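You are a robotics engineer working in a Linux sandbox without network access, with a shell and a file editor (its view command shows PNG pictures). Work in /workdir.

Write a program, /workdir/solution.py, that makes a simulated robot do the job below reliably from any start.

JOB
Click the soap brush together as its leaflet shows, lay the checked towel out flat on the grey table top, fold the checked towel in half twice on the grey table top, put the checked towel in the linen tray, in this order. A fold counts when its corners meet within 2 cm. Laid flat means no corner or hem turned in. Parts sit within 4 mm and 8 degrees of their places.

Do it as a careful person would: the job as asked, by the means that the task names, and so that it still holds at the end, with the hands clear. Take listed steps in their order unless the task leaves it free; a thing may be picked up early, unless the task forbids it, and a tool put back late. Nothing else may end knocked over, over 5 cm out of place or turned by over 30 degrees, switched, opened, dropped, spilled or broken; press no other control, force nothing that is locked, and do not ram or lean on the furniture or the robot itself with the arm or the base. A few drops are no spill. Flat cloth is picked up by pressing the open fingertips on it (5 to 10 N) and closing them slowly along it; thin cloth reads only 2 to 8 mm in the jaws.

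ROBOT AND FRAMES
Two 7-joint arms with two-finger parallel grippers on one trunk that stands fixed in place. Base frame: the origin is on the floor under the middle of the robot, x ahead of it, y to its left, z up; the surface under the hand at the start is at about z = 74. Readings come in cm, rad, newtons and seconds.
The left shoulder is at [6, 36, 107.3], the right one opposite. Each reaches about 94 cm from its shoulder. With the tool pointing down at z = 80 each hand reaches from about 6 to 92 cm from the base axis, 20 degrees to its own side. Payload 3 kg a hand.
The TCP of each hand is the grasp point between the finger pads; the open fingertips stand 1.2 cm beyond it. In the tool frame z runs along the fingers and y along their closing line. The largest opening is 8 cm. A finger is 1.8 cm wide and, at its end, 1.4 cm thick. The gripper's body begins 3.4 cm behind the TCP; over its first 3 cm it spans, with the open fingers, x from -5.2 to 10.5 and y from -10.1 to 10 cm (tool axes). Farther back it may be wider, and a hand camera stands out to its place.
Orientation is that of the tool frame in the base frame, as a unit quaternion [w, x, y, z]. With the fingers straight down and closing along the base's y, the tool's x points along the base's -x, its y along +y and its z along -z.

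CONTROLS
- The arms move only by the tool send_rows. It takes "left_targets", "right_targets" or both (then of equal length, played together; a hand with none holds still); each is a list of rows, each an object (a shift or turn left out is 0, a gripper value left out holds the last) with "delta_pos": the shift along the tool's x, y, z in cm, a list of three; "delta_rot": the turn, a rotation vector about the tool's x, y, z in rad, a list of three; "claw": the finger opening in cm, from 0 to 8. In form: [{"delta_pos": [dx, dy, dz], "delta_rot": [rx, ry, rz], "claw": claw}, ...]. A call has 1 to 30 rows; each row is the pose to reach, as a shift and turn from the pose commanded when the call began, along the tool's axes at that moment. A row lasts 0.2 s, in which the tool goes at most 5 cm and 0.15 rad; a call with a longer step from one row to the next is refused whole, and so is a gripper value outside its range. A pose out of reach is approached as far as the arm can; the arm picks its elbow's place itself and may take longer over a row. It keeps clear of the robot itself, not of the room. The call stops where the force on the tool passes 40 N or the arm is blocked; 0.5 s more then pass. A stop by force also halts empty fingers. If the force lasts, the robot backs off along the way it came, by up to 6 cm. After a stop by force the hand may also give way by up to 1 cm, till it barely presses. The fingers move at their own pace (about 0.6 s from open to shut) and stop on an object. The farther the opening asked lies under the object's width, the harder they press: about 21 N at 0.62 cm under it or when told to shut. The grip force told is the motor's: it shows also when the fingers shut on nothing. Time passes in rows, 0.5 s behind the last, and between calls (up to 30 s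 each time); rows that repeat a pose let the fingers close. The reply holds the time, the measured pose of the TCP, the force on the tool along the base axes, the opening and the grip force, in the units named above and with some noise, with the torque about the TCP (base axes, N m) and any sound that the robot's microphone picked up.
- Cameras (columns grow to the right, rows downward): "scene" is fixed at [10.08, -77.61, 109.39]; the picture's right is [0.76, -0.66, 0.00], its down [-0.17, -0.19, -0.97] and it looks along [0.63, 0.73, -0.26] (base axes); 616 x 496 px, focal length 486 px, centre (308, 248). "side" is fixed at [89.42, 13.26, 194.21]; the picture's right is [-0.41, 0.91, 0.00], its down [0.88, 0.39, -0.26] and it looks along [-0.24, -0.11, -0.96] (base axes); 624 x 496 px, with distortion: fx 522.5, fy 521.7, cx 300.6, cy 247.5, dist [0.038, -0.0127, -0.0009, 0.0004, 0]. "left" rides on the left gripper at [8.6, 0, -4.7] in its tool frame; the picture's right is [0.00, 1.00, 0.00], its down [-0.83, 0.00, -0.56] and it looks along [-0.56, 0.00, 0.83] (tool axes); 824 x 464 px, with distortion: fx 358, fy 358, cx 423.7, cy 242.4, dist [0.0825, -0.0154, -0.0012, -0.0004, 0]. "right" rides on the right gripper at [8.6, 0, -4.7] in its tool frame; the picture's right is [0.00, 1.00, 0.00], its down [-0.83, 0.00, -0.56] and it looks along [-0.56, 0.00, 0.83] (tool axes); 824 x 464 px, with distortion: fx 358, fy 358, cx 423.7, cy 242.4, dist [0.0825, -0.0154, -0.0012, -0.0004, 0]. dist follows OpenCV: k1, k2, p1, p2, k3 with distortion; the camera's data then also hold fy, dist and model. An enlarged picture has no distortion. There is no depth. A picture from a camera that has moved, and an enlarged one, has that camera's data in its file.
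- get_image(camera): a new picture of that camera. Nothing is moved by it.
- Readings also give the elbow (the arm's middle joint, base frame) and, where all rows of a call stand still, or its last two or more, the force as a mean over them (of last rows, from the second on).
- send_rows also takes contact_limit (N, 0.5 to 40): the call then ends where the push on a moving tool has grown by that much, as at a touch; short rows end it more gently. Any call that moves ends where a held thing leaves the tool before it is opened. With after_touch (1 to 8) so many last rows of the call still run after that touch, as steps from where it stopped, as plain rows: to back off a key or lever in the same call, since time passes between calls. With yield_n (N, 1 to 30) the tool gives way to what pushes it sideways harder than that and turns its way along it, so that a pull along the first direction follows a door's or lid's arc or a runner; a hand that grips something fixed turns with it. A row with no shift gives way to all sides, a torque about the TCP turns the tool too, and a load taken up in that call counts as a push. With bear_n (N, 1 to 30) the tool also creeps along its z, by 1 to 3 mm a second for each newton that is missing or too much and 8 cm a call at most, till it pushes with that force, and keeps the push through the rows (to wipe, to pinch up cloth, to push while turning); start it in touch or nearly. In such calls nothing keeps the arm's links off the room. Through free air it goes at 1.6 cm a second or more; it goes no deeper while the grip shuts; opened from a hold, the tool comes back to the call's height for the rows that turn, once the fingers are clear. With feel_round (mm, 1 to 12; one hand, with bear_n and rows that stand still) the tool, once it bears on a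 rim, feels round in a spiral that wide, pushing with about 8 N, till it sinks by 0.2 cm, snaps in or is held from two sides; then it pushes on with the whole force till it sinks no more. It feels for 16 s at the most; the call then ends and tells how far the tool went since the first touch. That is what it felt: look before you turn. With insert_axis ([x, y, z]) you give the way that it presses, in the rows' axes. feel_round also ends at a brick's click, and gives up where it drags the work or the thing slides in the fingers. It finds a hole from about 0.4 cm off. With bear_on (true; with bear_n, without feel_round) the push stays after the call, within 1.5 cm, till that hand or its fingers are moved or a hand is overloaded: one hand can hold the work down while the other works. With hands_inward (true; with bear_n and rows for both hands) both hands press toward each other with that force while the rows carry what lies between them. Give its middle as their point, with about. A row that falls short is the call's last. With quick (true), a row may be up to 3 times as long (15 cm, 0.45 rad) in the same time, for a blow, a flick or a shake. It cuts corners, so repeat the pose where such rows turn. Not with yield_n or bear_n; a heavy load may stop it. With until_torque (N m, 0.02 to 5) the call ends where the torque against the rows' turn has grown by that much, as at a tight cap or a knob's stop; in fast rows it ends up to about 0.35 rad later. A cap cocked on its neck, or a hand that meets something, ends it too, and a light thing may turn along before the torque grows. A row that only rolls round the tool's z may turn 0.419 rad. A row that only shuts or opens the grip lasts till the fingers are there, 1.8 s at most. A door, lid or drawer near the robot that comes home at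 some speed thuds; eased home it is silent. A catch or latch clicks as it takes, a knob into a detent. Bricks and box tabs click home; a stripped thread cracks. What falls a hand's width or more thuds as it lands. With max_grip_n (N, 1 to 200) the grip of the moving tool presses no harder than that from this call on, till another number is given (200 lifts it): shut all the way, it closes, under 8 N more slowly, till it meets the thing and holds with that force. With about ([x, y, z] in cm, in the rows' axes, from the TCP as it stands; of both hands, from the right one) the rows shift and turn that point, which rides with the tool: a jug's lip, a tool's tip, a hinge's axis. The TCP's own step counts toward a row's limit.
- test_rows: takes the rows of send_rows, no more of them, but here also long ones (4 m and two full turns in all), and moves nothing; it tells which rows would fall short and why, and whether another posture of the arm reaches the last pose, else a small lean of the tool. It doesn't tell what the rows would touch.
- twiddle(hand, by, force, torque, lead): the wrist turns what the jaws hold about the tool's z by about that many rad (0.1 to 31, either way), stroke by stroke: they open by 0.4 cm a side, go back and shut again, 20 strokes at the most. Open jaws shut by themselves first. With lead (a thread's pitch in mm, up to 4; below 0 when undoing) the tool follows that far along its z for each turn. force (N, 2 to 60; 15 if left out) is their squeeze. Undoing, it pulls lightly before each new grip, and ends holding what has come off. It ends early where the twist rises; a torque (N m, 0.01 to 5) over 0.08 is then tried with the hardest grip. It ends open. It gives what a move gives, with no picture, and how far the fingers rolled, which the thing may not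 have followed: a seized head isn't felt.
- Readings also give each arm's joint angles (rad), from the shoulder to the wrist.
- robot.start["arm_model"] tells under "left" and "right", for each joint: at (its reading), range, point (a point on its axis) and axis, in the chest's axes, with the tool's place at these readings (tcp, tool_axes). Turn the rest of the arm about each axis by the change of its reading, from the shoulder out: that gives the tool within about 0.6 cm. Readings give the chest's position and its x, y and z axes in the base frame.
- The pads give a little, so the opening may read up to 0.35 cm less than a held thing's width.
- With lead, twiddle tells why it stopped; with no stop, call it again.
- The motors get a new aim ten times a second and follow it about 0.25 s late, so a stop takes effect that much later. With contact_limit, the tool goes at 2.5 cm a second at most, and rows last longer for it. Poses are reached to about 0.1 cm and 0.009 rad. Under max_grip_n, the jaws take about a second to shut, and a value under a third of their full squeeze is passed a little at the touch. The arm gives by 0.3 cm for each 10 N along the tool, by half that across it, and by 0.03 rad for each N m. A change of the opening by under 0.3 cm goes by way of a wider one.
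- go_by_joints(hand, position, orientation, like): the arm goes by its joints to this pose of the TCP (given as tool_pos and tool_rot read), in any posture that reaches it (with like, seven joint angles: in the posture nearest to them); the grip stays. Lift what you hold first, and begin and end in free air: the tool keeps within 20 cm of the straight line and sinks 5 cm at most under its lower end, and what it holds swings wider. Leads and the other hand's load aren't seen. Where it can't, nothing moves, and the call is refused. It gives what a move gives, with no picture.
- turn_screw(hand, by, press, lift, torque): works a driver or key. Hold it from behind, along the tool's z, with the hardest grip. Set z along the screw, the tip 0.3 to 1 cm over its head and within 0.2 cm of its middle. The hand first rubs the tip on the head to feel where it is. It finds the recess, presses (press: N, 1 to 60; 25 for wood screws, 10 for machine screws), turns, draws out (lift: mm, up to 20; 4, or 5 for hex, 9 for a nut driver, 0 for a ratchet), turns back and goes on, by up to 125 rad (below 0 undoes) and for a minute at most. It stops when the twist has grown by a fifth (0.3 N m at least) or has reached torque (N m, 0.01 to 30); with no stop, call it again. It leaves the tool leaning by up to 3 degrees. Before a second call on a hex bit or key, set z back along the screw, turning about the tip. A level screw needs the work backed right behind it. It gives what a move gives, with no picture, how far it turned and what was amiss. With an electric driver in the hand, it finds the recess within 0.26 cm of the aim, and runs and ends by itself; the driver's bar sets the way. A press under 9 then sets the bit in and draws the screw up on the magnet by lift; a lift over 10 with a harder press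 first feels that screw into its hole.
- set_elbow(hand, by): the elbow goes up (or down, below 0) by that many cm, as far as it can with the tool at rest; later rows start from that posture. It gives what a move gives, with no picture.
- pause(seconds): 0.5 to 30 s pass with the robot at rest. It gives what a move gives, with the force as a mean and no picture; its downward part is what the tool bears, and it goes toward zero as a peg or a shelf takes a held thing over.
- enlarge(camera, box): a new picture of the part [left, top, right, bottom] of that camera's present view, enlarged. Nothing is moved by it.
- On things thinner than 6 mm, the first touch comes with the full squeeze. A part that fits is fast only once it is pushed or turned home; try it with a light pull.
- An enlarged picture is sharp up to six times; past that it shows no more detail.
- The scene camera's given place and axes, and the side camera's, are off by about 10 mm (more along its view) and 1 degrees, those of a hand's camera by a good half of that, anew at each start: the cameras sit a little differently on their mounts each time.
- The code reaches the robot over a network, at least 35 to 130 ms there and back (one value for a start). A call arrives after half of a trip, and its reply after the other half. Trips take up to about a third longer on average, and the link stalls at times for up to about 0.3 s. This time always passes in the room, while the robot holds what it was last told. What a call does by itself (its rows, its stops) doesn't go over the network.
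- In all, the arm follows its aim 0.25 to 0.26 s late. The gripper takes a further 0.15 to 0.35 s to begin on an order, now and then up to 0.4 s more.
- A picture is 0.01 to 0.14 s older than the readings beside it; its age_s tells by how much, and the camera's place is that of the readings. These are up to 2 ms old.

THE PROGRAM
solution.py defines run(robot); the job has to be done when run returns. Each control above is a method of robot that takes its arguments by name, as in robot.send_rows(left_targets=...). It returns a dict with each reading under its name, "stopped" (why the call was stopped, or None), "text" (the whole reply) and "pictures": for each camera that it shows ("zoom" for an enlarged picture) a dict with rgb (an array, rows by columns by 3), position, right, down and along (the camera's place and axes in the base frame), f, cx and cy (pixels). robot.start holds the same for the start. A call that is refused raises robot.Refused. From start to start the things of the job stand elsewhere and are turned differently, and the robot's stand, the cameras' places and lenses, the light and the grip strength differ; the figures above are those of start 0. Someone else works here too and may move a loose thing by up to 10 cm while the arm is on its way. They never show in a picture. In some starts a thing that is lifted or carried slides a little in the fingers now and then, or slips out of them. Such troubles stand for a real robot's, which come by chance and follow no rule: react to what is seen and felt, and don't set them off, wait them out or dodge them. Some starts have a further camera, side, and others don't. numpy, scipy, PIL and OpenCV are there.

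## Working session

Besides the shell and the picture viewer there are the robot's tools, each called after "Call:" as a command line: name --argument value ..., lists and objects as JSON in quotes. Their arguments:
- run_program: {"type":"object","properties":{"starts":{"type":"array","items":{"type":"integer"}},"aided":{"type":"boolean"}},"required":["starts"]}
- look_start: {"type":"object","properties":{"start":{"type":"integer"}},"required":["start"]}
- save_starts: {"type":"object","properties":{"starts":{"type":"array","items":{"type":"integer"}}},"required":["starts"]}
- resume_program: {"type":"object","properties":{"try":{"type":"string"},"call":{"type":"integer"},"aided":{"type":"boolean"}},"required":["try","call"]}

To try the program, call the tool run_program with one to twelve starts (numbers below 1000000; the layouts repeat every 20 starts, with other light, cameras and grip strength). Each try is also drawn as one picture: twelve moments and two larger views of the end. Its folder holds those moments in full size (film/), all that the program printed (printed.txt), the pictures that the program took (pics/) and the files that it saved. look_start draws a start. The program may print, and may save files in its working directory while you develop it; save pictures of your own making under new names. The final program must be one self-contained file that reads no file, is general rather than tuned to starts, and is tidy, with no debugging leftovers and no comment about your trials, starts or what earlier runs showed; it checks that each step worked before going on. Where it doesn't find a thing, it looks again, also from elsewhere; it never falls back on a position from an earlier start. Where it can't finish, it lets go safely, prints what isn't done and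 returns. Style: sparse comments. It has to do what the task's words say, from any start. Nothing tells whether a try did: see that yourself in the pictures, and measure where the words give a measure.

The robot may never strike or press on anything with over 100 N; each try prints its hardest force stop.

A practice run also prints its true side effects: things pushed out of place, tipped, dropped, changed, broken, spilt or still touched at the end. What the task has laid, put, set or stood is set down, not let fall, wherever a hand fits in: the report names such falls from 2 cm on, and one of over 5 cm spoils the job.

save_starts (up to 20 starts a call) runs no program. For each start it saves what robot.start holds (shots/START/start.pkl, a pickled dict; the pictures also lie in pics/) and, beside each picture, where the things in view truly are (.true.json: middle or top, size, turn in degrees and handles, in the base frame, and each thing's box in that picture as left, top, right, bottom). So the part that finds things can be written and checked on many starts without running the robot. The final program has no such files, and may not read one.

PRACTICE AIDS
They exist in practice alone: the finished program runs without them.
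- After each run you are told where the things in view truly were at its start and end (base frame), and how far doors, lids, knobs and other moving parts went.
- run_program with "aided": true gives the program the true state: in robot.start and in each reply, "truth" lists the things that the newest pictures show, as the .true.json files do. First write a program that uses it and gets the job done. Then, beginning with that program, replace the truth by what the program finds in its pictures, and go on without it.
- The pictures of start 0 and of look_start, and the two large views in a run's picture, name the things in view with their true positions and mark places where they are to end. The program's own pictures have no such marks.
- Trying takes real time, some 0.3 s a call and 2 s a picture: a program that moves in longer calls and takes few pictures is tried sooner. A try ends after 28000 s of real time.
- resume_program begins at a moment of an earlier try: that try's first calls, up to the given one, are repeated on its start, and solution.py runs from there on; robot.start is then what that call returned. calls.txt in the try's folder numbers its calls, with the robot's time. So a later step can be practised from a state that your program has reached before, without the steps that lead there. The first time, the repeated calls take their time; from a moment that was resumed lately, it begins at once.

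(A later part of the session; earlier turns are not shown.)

View /workdir/v/a.jpg

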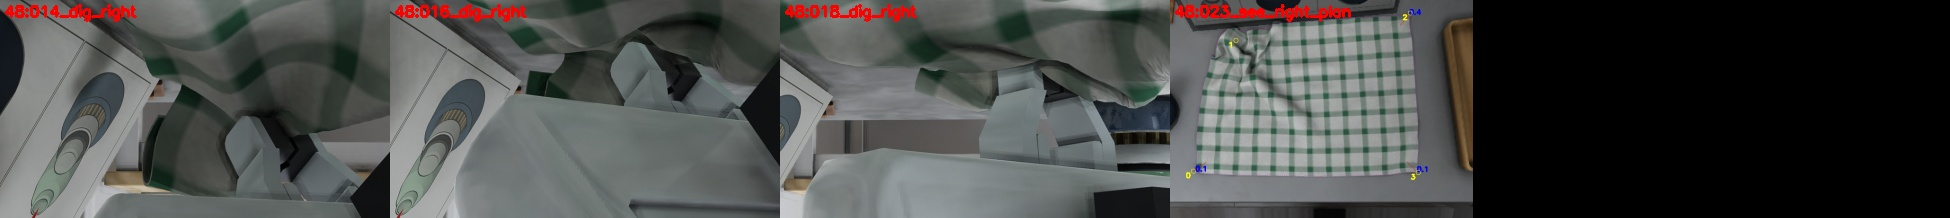

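```bash
cd /workdir && wc -l src/*.py && cat src/g_towel.py
```

```text
  213 src/a_base.py
  228 src/b_cam.py
   55 src/c_site.py
  164 src/d_find.py
  115 src/e_cloth.py
  308 src/f_brush.py
  389 src/g_towel.py
 1472 total


class Towel:
    """Lays the towel out, folds it and puts it in the tray."""

    def __init__(self, arms, eyes, site):
        self.arms, self.eyes, self.site = arms, eyes, site
        self.twist = {}
        self.relays = self.strokes = self.misses = 0
        self.choose_room()

    def choose_room(self):
        """Finds where the flat towel has most room, not far from the tray and the table's front edge."""
        site = self.site
        share = np.linspace(-0.5, 0.5, 13)
        rim = np.vstack([lattice((-0.5, 0.5), share, (0,)), lattice(share, (-0.5, 0.5), (0,))]) * [SHORT, LONG, 0]
        places = lattice(site.front + SHORT / 2 + np.arange(1, 2.6, 0.5),
                         site.tray[0][1] + TRAY_HALF[1] + LONG / 2 + np.arange(0, 8, 0.5), (TABLE,))
        best = -math.inf
        for angle in np.linspace(-0.08, 0.08, 9):
            points = places[:, None] + rim @ turn([0, 0, angle]).T
            margins = np.minimum(site.gaps(points), points[..., 0] - site.front)
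            elbow_room = site.gaps(points + 6 * UP, but=("tray",))
            score = -(np.exp(-margins) + np.exp(-elbow_room / 3)).sum(1) - 0.2 * places[:, :2].sum(1) - 100 * angle ** 2
            if score.max() > best:
                best, self.room, self.angle = score.max(), places[score.argmax(), :2], angle

    def spot(self, ahead, left):
        """A place given from the middle of the room chosen for the towel."""
        return self.room + frame(self.angle) @ [ahead, left]

    def see(self, hand, middle, half, z=0.15):
        z += TABLE
        view = self.eyes.look(hand, at(middle, z) + lattice((-half[0], half[0]), (-half[1], half[1]), (0,)))
        plan = Plan(self.site.screen(view), middle, half, z)
        plan.seen &= self.site.on_table(plan.xy)
        return Cloth(plan)

    def lookout(self, hand, middle, distance=46):
        return self.eyes.pose_for(hand, at(middle, TABLE), distance)

    def aside(self, hand):
        return np.array([58, SIDE[hand] * max(46, SIDE[hand] * self.room[1] + 46), TABLE + 38]), down()

    def stand_over(self, middle):
        """Brings the empty right hand to look down on a place, and the left one out of its way."""
        arms, poses = self.arms, {"left": self.aside("left"), "right": self.lookout("right", middle, 48)}
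        arms.move(self.rise([h for h in HANDS if arms.pos(h)[2] < TABLE + 14], 12), poses)
        for hand in HANDS:
            arms.unwind(hand, *poses[hand])
        arms.grip(["right"], 8)

    def find(self, expected):
        """Looks down on the towel with empty hands, first where it is expected."""
        for middle in (expected, self.room, self.site.tray[0], self.spot(0, 22), self.spot(-8, -15)):
            for _ in range(2):
                self.stand_over(middle)
                cloth = self.see("right", middle, (23, 32), self.floor(middle) + 0.2)
                if cloth.area < 60 or dist(cloth.middle, middle) < (5 if cloth.area > 600 else 12):
                    break
                middle = cloth.middle
            if cloth.area > 60:
                return cloth
        raise Failed("the towel shows nowhere on the table")

    def floor(self, place, margin=5.0):
        """The height of the tray's floor where a place lies well inside the tray, else zero."""
        middle, angle = self.site.tray
        return TRAY_FLOOR * (np.abs((place - middle) @ frame(angle)) < TRAY_HALF - margin).all()

    def rise(self, hands, by):
        return {h: self.arms.leaned(h, self.arms.pos(h) + by * UP, self.arms.rot(h), 0.8) for h in hands}

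    def holding(self, hand, place, height, inward, but=()):
        """The pose in which a hand holds its pinch so that the cloth leaves it at the given bearing."""
        for extra in np.arange(0, 20, 0.5):
            point = at(place, TABLE + height + extra)
            rotation = self.arms.leaned(hand, point + TIP * UP, down(inward + self.twist[hand]), 1.2)[1]
            position = point - TIP * rotation[:, 2]
            if self.site.room_for(position, rotation, 4, but) > 0.5:
                break
        return position, rotation

    def carry(self, *legs, **options):
        stopped = self.arms.move(*legs, **options)
        if any(self.arms.width(h) < EMPTY for h in self.twist) or (stopped and "contact_limit" not in options):
            raise Lost(stopped or "the towel slipped out")
        return stopped

    def stance(self, hand, place, inward, along, opening, swing=0.0):
        """The best pose for a pinch that closes along or across the inward bearing, and its yaw from that."""
        options, floor = [], self.floor(place)
        for twist in (-math.pi / 2, math.pi / 2) if along else (0, math.pi):
            wrist = [abs(self.arms.wrist(hand, place, inward + twist + s)) for s in (0, swing)]
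            for pitch in np.arange(-0.8, 0.81, 0.05) if wrist[0] < WRIST_PLAY else ():
                rotation = down(inward + twist, pitch)
                position = at(place, TABLE + floor + 0.9 * abs(math.sin(pitch))) - TIP * rotation[:, 2]
                if self.arms.slack(hand, position + 2 * UP, rotation) > 0.8:
                    room = self.site.room_for(position, rotation, opening, ("tray",) if floor else ())
                    if room > 0.3:
                        cost = 3 * abs(pitch) + 0.05 * sum(w ** 3 for w in wrist) + max(0, 1.2 - room)
                        options.append((cost, position, rotation, twist))
        return min(options, key=lambda o: o[0])[1:] + (opening,) if options else None

    def corner_stance(self, hand, corner, later, misses=0):
        """A pinch at a corner, the smallest in reach that has not missed yet; later is the cloth's bearing to come."""
        inward = bearing(corner.inward)
        stances = (self.stance(hand, corner.place + depth * corner.inward, inward, along, opening, later - inward)
                   for along, depth, opening in NIPS[misses % len(NIPS):] + NIPS)
        return next(filter(None, stances), None)

    def touch(self, stances, press, clear=1.6):
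        """Sets the open fingertips on the cloth and presses."""
        arms = self.arms
        if not all(stances.values()) or dist(*(stances[h][0] if h in stances else arms.pos(h) for h in HANDS)) < 24:
            raise Lost("no room for the hand")
        self.carry({h: arms.leaned(h, s[0] + 12 * UP, s[1], 0.8) for h, s in stances.items()},
                   {h: arms.leaned(h, s[0] + clear * UP, s[1], 0.3) for h, s in stances.items()},
                   claw={h: s[3] for h, s in stances.items()})
        arms.move({h: (s[0] + 0.5 * UP, s[1]) for h, s in stances.items()}, contact_limit=3.5)
        if any(dist(arms.pos(h), s[0]) > max(2.2, clear / 2) for h, s in stances.items()):
            raise Lost("the hand did not get down to the towel")
        arms.grip(stances, None, None, None, bear_n=press)

    def slide(self, steps, press):
        """Moves the pressing fingertips; each hand's steps are (shift from where it stands, opening)."""
        arms = self.arms
        if arms.send({h: [(arms.pos(h) + at(shift, 0), arms.rot(h), opening) for shift, opening in own]
                      for h, own in steps.items()}, bear_n=press, max_grip_n=15):
            arms.send({h: [(*arms.pose(h), own[-1][1])] for h, own in steps.items()}, max_grip_n=15)

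    def take_hold(self, stances, thickness):
        arms = self.arms
        arms.move(self.rise(stances, 0.8), claw=dict.fromkeys(stances, 0), hold=2, max_grip_n=16)
        DEBUG_PRINT("pinched", *(f"{h[0]} {arms.width(h)}" for h in stances))
        if not all(thickness[0] < arms.width(h) < thickness[1] for h in stances):
            self.release(stances)
            raise Missed("the pinch did not take the cloth as it should")
        self.twist.update({h: s[2] for h, s in stances.items()})

    def pinch(self, stances, clear=1.6, ease=0.0):
        """Shuts the fingertips on the cloth; they may first ease toward the other hand."""
        self.touch(stances, 6, clear)
        toward = {h: unit((self.arms.pos(OTHER[h]) - self.arms.pos(h))[:2]) * ease for h in stances}
        shares = [(0.5, 1), (1, 1)] * (ease > 0) + [(1, 1), (1, 0), (1, 0)]
        self.slide({h: [(k * toward[h], w * s[3]) for k, w in shares] for h, s in stances.items()}, 6)
        self.take_hold(stances, ANY_PLIES)

    def release(self, hands, opening=4.0):
        self.arms.grip(hands, opening)
        for hand in hands:
            self.twist.pop(hand, None)

    def let_go(self):
        """Sets down whatever is still held, within the towel's room."""
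        arms = self.arms
        held = [h for h in self.twist if arms.width(h) > EMPTY and arms.pos(h)[2] > TABLE + 5]
        if held:
            high = max(arms.pos(h)[2] for h in held) - TABLE
            free = [h for h in HANDS if h not in held]
            over, low = ({h: self.holding(h, self.spot(-2, SIDE[h] * (13 if len(held) == 2 else 6)), z,
                                          -SIDE[h] * math.pi / 2) for h in held} for z in (max(high, 20), 3))
            arms.move(self.rise(free, 10), {h: self.aside(h) for h in free}, over, low)
        self.release(HANDS, 5.0)

    def hang_length(self, hand):
        """How far the towel hangs below a hand, seen from the side by the other."""
        view = self.site.screen(self.eyes.look(OTHER[hand]))
        top = self.arms.pos(hand) + TIP * self.arms.rot(hand)[:, 2]
        across = unit(np.cross(top - view.eye, UP))
        drop, aside = np.mgrid[15:60:0.15, -15:15:0.15]
        uv = view.pixels(top - drop[..., None] * UP + aside[..., None] * across).astype(np.float32)
        seen = cv2.remap(view.clear, uv, None, cv2.INTER_NEAREST) > 0
        _, green, warm = tones(cv2.remap(view.rgb, uv, None, cv2.INTER_LINEAR))
        stripes = opened(seen & (green - np.percentile(green[seen], 25) > 0.05)
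                         & (warm - np.median(warm[seen]) < 0.2), 1)
        pieces = blobs(closed(stripes, 12), 800)
        return drop[pieces[0]].max() + 1.0 if pieces else 25.0

    def peek(self, hand, middle, half):
        """Looks down on a place with one hand while the other holds on."""
        self.carry(self.rise([hand], 10 * (self.arms.pos(hand)[2] < TABLE + 14)),
                   {hand: self.lookout(hand, middle + [0, 6 * SIDE[hand]], 41)})
        return self.see(hand, middle, half)

    def take_corner(self, hand, window, cost, later, ease=0.0, cloth=None):
        """Pinches the corner of least cost in a window (middle, half size), while the other hand holds on."""
        for misses in range(3):
            corner = min((cloth if cloth and not misses else self.peek(hand, *window)).corners(), key=cost, default=None)
            DEBUG_PRINT("corner", corner and (corner.place - self.room).round(), corner and corner.flaw)
            if corner is None:
                break
            with contextlib.suppress(Missed):
                return self.pinch({hand: self.corner_stance(hand, corner, later, misses)}, ease=ease)
        raise Lost("no corner could be taken")

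    def trail(self, hand):
        """Lets the towel hang, draws its lowest corner out on the table and takes that with the other hand."""
        side, other = SIDE[hand], OTHER[hand]
        start, inward = self.spot(-2, -15 * side), -side * math.pi / 2
        watch = self.arms.leaned(other, at((max(54, start[0] - 6), start[1] - 36 * side), TABLE + 30), down(1.45 * side, 0.75))
        self.carry(self.rise(HANDS, 15), {hand: self.holding(hand, start, 58, inward), other: watch}, claw={other: 8}, hold=2)
        length = self.hang_length(hand)
        DEBUG_PRINT("hang", hand[0], length)
        path = [(0, length + 1), (9, length - 4), (24, length - 16), (38, max(length - 27, 4))]
        legs = [{hand: self.holding(hand, self.spot(-2, side * (run - 15)), height, inward)} for run, height in path]
        self.carry(*legs, speed=18)
        self.take_corner(other, (self.spot(-2, -6 * side), (17, 22)), lambda c: side * c.place[1] + 4 * c.flaw, -inward)
        return length

    def span(self):
        return dist(*(self.arms.pos(h) + TIP * self.arms.rot(h)[:, 2] for h in HANDS))

    def stretch(self, most):
        """Draws the hands apart until the cloth between them is taut; returns their distance."""
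        arms = self.arms
        step = unit(arms.pos("left") - arms.pos("right")) * (most - self.span()) / 2
        self.carry({h: arms.leaned(h, arms.pos(h) + SIDE[h] * step, arms.rot(h), 0.5) for h in HANDS}, contact_limit=2.0)
        DEBUG_PRINT("span", self.span())
        return self.span()

    def both(self, ahead, span, height, slant=0.0, left=0.0):
        """Poses for both hands abreast; the slant turns their pinches toward cloth that lies ahead."""
        return {h: self.holding(h, self.spot(ahead, left + SIDE[h] * span / 2), height,
                                self.angle - SIDE[h] * (math.pi / 2 - slant)) for h in HANDS}

    def open_diagonal(self, span):
        """With opposite corners in hand, draws the other two out on the table and takes the upper flap's long hem."""
        def near(ahead, left, care):
            return lambda c: dist(c.place, self.spot(ahead, left)) + care * c.flaw

        self.carry(*(self.both(ahead, span, height) for ahead, height in ((15, 33), (13, 28), (7, 24))), speed=10)
        self.carry(self.both(-13, span, 5), speed=16)
        self.release(["right"])
        window = self.room, (20, 35)
        cloth = self.peek("right", *window)
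        DEBUG_PRINT("weave", round(math.degrees(cloth.weave(self.spot(-1.5, 0)) - self.angle)))
        if cloth.weave(self.spot(-1.5, 0)) - self.angle < 0.73:
            self.take_corner("right", window, near(10, -11, 6), 0.75 * math.pi, 1.6, cloth)
        else:
            self.take_corner("right", window, near(-13, -35, 1), 0.75 * math.pi, 1.6, cloth)
            self.release(["left"])
            self.take_corner("left", window, near(10, 11, 6), -0.75 * math.pi, 1.6)

    def lay(self, way):
        """Lifts the towel by a long hem and lays it out, moving back (-1) or ahead over the table's edge (1)."""
        slant, span = -way * math.pi / 4, np.clip(self.span() - 2, 26, 39)
        self.carry(self.rise(HANDS, 8), self.both(-way * 4, span, 40, slant), self.both(-way * 13, span, 40, slant))
        span = self.stretch(LONG + 1) - 0.8
        if span > LONG - 1:
            raise Lost("these are not neighbouring corners")
        brink = self.site.front - self.room[0] - 4.5
        path = ([(brink, 38), (brink, 22), (-10, 12), (4, 5), (11, 3.5), (14.2, 1.5)] if way > 0 else
                [(19, 34), (16, 29), (10, 25), (0, 15), (-10, 6), (-14.2, 1.5)])
        self.carry(*(self.both(ahead, span, height, slant) for ahead, height in path), speed=16)
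        self.release(HANDS, 5.0)
        self.strokes = 0

    def smooth(self, sheet):
        """Strokes the ends of the shorter long hem outward with the fingertips."""
        way = 1 if sheet.lengths[1] < sheet.lengths[0] else -1
        stances, strokes = {}, {}
        for hand, corner, width in zip(HANDS, sheet.corners[[1, 2] if way > 0 else [0, 3]], sheet.widths):
            axes = np.array([-SIDE[hand] * sheet.left, -way * sheet.ahead])
            inward = axes.sum(0)
            stances[hand] = next(filter(None, (self.stance(hand, corner + depth * inward, bearing(inward), False, 3.5)
                                               for depth in (4.2, 5.5, 7))), None)
            strokes[hand] = -np.clip([(LONG - sheet.lengths.min()) / 2, 0.6 * (SHORT - width)], 0.3, [2.2, 1.4]) @ axes
        self.strokes += 1
        self.touch(stances, 4)
        self.slide({h: [(k * strokes[h], 5.0) for k in (0.2, 0.4, 0.6, 0.8, 1, 1)] for h in HANDS}, 4)

    def unravel(self, cloth):
        """From any heap, works its way to two neighbouring corners and lays the towel out."""
        options = ((h, self.corner_stance(h, c, -SIDE[h] * math.pi / 2, self.misses))
                   for c in sorted(cloth.corners(), key=lambda c: c.flaw)[self.misses // 2:] for h in HANDS[::-1])
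        hand, stance = next((o for o in options if o[1]), ("right", self.stance("right", cloth.middle, 0, False, 6.0)))
        self.arms.go(OTHER[hand], self.aside(OTHER[hand]))
        self.pinch({hand: stance}, clear=4)
        for attempt in range(4):
            if self.trail(hand) > 52 - 2 * attempt or attempt == 3:
                break
            self.carry({hand: self.holding(hand, self.spot(-2, 20 * SIDE[hand]), 4, -SIDE[hand] * math.pi / 2),
                        OTHER[hand]: self.holding(OTHER[hand], self.spot(-2, -12 * SIDE[hand]), 6, SIDE[hand] * math.pi / 2)})
            self.release([hand])
            hand = OTHER[hand]
        self.carry(self.rise([OTHER[hand]], 8), self.both(9, 33, 38))
        span = self.stretch(57) - 1.0
        if span > LONG - 2:
            self.open_diagonal(span)
        self.lay(1)

    def spread(self, cloth):
        """Lays the towel out anew, by the ends of a long hem if one lies open."""
        options = []
        for pair in itertools.permutations(cloth.corners(), 2):
            hem = pair[0].place - pair[1].place
            inside = (cloth.outline - pair[0].place) @ left_of(unit(hem))
            if 42.5 < np.linalg.norm(hem) < LONG + 2 and hem[1] > 33 and min(inside.max(), -inside.min()) < 4:
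                stances = {h: self.corner_stance(h, c, bearing(c.inward), self.misses) for h, c in zip(HANDS, pair)}
                way = 1 if inside.mean() > 0 else -1
                if all(stances.values()):
                    options.append((sum(c.flaw for c in pair) + 0.3 * (LONG - np.linalg.norm(hem)) + 0.1 * way, stances, way))
        flaw, stances, way = min(options, key=lambda o: o[0], default=(math.inf, None, 0))
        DEBUG_PRINT("hems", [(round(o[0], 1), o[2]) for o in options])
        self.relays = self.relays + 1 if flaw < 3 and self.relays < 5 and cloth.area > 0.6 * LONG * SHORT else 0
        if self.relays:
            self.pinch(stances, ease=1.6)
            # Every second time the towel is turned over, so that a corner that curls under curls up instead.
            self.lay(way if self.relays % 2 else 1)
        else:
            self.unravel(cloth)

    def fold_lengthwise(self, sheet):
        """Lifts the towel by the middle of its short hems, so that it hangs double, and lays it down."""
        a, b, c, d = sheet.corners
        places = {"left": (a + b) / 2 - 2.2 * sheet.left, "right": (c + d) / 2 + 2.2 * sheet.left}
        self.pinch({h: self.stance(h, p - 0.45 * sheet.ahead, bearing(-SIDE[h] * sheet.left), False, 5.0)
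                    for h, p in places.items()})
        span = self.span()
        path = [(-2, 17), (-14, 17), (-12, 14.5), (-6, 12), (2, 5), (5, 1.5)]
        self.carry(self.rise(HANDS, 12), *(self.both(ahead, span, height) for ahead, height in path), speed=15)
        self.release(HANDS)

    def fold_across(self, strip):
        """Lifts the doubled towel by its middle and draws it back on over the table's edge, crease first."""
        hand, inward = "right", bearing(strip.left)
        stances = {hand: self.stance(hand, strip.middle - 0.5 * strip.ahead, inward, True, 6.2, math.pi - inward)}
        self.touch(stances, 10, 2.2)
        for opening in (6.2, 7.6, 5.6, 7.0, 8.0):
            self.slide({hand: [((0, 0), w) for w in (opening, 0, 0)]}, 10)
            DEBUG_PRINT("shut", self.arms.width(hand))
            if FOUR_PLIES[0] < self.arms.width(hand) < FOUR_PLIES[1]:
                break
        self.take_hold(stances, FOUR_PLIES)
        brink = np.array([self.site.front, self.room[1] - 3])
        self.carry(self.rise([hand], 22), {hand: self.holding(hand, brink - [4, 0], 24, math.pi)}, speed=15, hold=2)
        self.draw(hand, brink, 0.0, [(-4, 13), (6, 7), (18, 4), (24.5, 2)])

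    def draw(self, hand, origin, direction, path):
        """Draws the folded towel along by its crease, through (distance, height) stops, and lets it go."""
        self.carry(*({hand: self.holding(hand, origin + run * heading(direction), height, direction + math.pi, ("tray",))}
                     for run, height in path), speed=12)
        self.release([hand], 5.0)

    def put_in_tray(self, pack):
        """Scoops the crease up against one resting fingertip and draws the towel in over the tray's rim."""
        hand, (middle, angle) = "right", self.site.tray
        back = -pack.left * np.sign(pack.left[0])
        crease, inward = pack.middle - pack.lengths.mean() / 2 * back, bearing(back)
        direction = angle + math.pi * (middle[0] < 61)
        stances = {hand: self.stance(hand, crease + 2.45 * back, inward, True, 5.5, direction + math.pi + 0.4 - inward)}
        self.touch(stances, 8, 3)
        self.slide({hand: [(0.225 * min(k, 8) * back, (5.05 - 0.45 * min(k, 7)) * (k < 9)) for k in range(11)]}, 8)
        self.take_hold(stances, (FOUR_PLIES[0], 1.2))
        lift = [(crease + 7.5 * back, 6, inward), (crease + 16 * back, 18, inward), (crease + 14 * back, 26, inward),
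                (middle - 27 * heading(direction), 26, direction + math.pi)]
        self.carry(*({hand: self.holding(hand, *stop)} for stop in lift), speed=15, hold=3)
        self.draw(hand, middle, direction, [(-27, 24), (-24, 20.5), (-15, 10), (-5, 6), (5, 4.5), (9.7, 2.6)])

    def sight_tray(self):
        middle = self.site.tray[0]
        self.stand_over(middle)
        self.site.tray = find_tray([self.site.screen(self.eyes.look("right"))], middle, (34, 34)) or self.site.tray

    def stow(self):
        """Looks at the towel after every step, and does next what its shape calls for."""
        stage, expected = -1, self.spot(0, -8)
        for _ in range(ROUNDS):
            cloth = self.find(expected)
            sheet = Sheet(cloth.outline)
            stage = next((k for k, shape in enumerate(SHAPES[:stage + 2]) if self.misses < 3 and sheet.fits(*shape)), -1)
            DEBUG_STAGE(stage, sheet, self)
            if stage == 2 and all(self.floor(corner, 0.3) for corner in sheet.corners):
                return
            try:
                if stage >= 0:
                    (self.fold_lengthwise, self.fold_across, self.put_in_tray)[stage](sheet)
                elif self.strokes < 2 and sheet.area > 0.89 * LONG * SHORT and sheet.ragged < 3.2 and sheet.blunt < 2.6:
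                    DEBUG_PRINT("smooth")
                    self.smooth(sheet)
                else:
                    self.spread(cloth)
                self.misses, expected = 0, self.site.tray[0] if stage == 2 else self.room
            except Lost as e:
                DEBUG_PRINT("LOST", e)
                self.let_go()
                self.misses, expected = self.misses + 1, self.room
        raise Failed("the towel does not come to lie as it should")
```

```bash
cd /workdir && cat src/e_cloth.py
```

```text
LONG, SHORT = 47.0, 33.0
# Flat, folded once and folded twice: the range of lengths, the range of widths and the least area.
SHAPES = (((44.8, 48.5), (31.7, 34.2), 0.978 * LONG * SHORT),
          ((45.0, 48.8), (15.0, 17.6), 0.48 * LONG * SHORT),
          ((21.5, 24.6), (15.5, 18.0), 0.23 * LONG * SHORT))
NIPS = ((False, 2.4, 4.5), (True, 3.1, 3.6), (False, 3.2, 6.0), (True, 4.5, 5.5))
EMPTY, ANY_PLIES, FOUR_PLIES = 0.07, (0.11, 1.7), (0.35, 0.8)
ROUNDS = 10


class Corner:
    """A convex point of the towel's outline."""

    def __init__(self, place, inward, flaw):
        self.place, self.inward, self.flaw = place, inward, flaw


def cloth_layers(rgb, seen, cell):
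    """The masks of the green stripes in a picture and of the whole checked cloth."""
    light, green, warm = tones(rgb)
    if not seen.any():
        return seen, seen
    plain = seen & (np.abs(warm - np.median(warm[seen & (np.abs(warm) < 0.45)])) < 0.15)
    green = green - np.percentile(green[plain], 20)
    warm = warm - np.median(warm[plain])
    stripes = opened(seen & (green > 0.045) & (warm < 0.2) & (warm > -0.15 - 1.5 * green), 1)
    away = clearance(stripes) * cell
    table = plain & (away > 3.0)
    for _ in range(3):
        lift = light - spread_over(light, table, 3 / cell)
        table &= lift > -0.06
    even = np.hypot(*np.gradient(blur(light, 1.2))) < 0.016
    table = ndimage.binary_propagation(table & even, mask=even)
    white = plain & (away < 3.0) & (lift > 0.1) & ~table
    white &= light - spread_over(light, white, 2 / cell) > -1.2 * lift
    pieces = blobs(closed(stripes | opened(white, 1), 1.5 / cell))
    if not pieces:
        return stripes, np.zeros_like(seen)
    return stripes, ndimage.binary_fill_holes(max(pieces, key=lambda m: (m & stripes).sum()))


class Cloth:
    """The towel as it shows in a plan of the table."""

    def __init__(self, plan):
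        self.plan = plan
        self.stripes, self.mask = cloth_layers(plan.rgb, plan.seen, plan.cell)
        self.area = self.mask.sum() * plan.cell ** 2
        self.outline = np.zeros((0, 2))
        if self.area > 20:
            contours, _ = cv2.findContours(self.mask.astype(np.uint8), cv2.RETR_EXTERNAL, cv2.CHAIN_APPROX_NONE)
            ring = ndimage.gaussian_filter1d(plan.place(max(contours, key=len)[:, 0]), 1.5, axis=0, mode="wrap")
            run = lengths_along(ring)
            self.outline = resampled(ring, run, np.arange(0, run[-1], 0.1))
            self.middle = plan.xy[self.mask].mean(0)

    def weave(self, place):
        """The bearing of the stripes about a place, up to a quarter turn."""
        dx, dy = np.gradient(tones(self.plan.rgb, 2.0)[1])
        slope = (dx + 1j * dy)[(np.linalg.norm(self.plan.xy - place, axis=-1) < 4.5) & (clearance(~self.mask) > 5)]
        return np.angle((slope ** 4 / (np.abs(slope) ** 2 + 1e-12)).sum()) / 4 % (math.pi / 2)

    def corners(self):
        """The outline's points; the flaw tells how far each is from a square corner with straight sides."""
        ring = self.outline
        if len(ring) < 150:
            return []
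        sides = {n: [np.arctan2(*(np.roll(ring, s * n, 0) - ring).T[::-1]) for s in (1, -1)] for n in (12, 25, 45)}
        angle = {n: (a - b) % (2 * math.pi) for n, (a, b) in sides.items()}
        hidden = self.plan.sample(clearance(~np.pad(self.plan.seen[1:-1, 1:-1], 1)), ring) * self.plan.cell < 1.0
        found = []
        for i in np.flatnonzero((angle[25] == ndimage.minimum_filter1d(angle[25], 35, mode="wrap"))
                                & (angle[25] < 2.5) & ~hidden):
            bent = sum(abs(wrap(sides[12][k][i] - sides[45][k][i])) for k in (0, 1))
            found.append(Corner(ring[i], heading(sides[45][1][i] + angle[45][i] / 2),
                                abs(angle[25][i] - 1.65) + 0.7 * bent))
        return found


class Sheet:
    """The quadrilateral that fits an outline: corners near left, far left, far right, near right."""

    def __init__(self, outline):
        box = cv2.boxPoints(cv2.minAreaRect(outline.astype(np.float32))).astype(float)
        along = unit(max(box[1] - box[0], box[2] - box[1], key=np.linalg.norm))
        axes = frame(wrap(bearing(along) - math.pi / 2, math.pi))
        box = np.array([box[np.argmax(box @ axes @ signs)] for signs in ((-1, 1), (1, 1), (1, -1), (-1, -1))])
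        self.corners = np.array([self.corner(outline, box[i], box[i - 1], box[i - 3]) for i in range(4)])
        a, b, c, d = self.corners
        self.middle = self.corners.mean(0)
        self.left = unit(a + b - c - d)
        self.ahead = -left_of(self.left)
        self.lengths, self.widths = np.array([dist(a, d), dist(b, c)]), np.array([dist(a, b), dist(d, c)])
        self.area = cv2.contourArea(outline.astype(np.float32))
        ring = self.corners.astype(np.float32)
        self.ragged = max(abs(cv2.pointPolygonTest(ring, tuple(map(float, p)), True)) for p in outline[::3])
        self.blunt = max(np.linalg.norm(outline - p, axis=1).min() for p in self.corners)

    def fits(self, lengths, widths, area):
        """Whether it is a neat oblong of such a size."""
        return (all(lengths[0] < v < lengths[1] for v in self.lengths) and all(widths[0] < v < widths[1] for v in self.widths)
                and self.area > area and self.ragged < 1.5 and self.blunt < 1.15)

    @staticmethod
    def corner(outline, place, *neighbours):
        """Where the two edges that run into a corner of the bounding box meet."""
        axes = np.array([unit(n - place) for n in neighbours])
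        local = (outline - place) @ axes.T
        inset = np.zeros(2)
        for k in (0, 1):
            edge = local[(local[:, 1 - k] > 2.5) & (local[:, 1 - k] < 8) & (local[:, k] < 2.5), k]
            inset[k] = np.median(edge) if len(edge) else 0.0
        return place + inset @ axes
```

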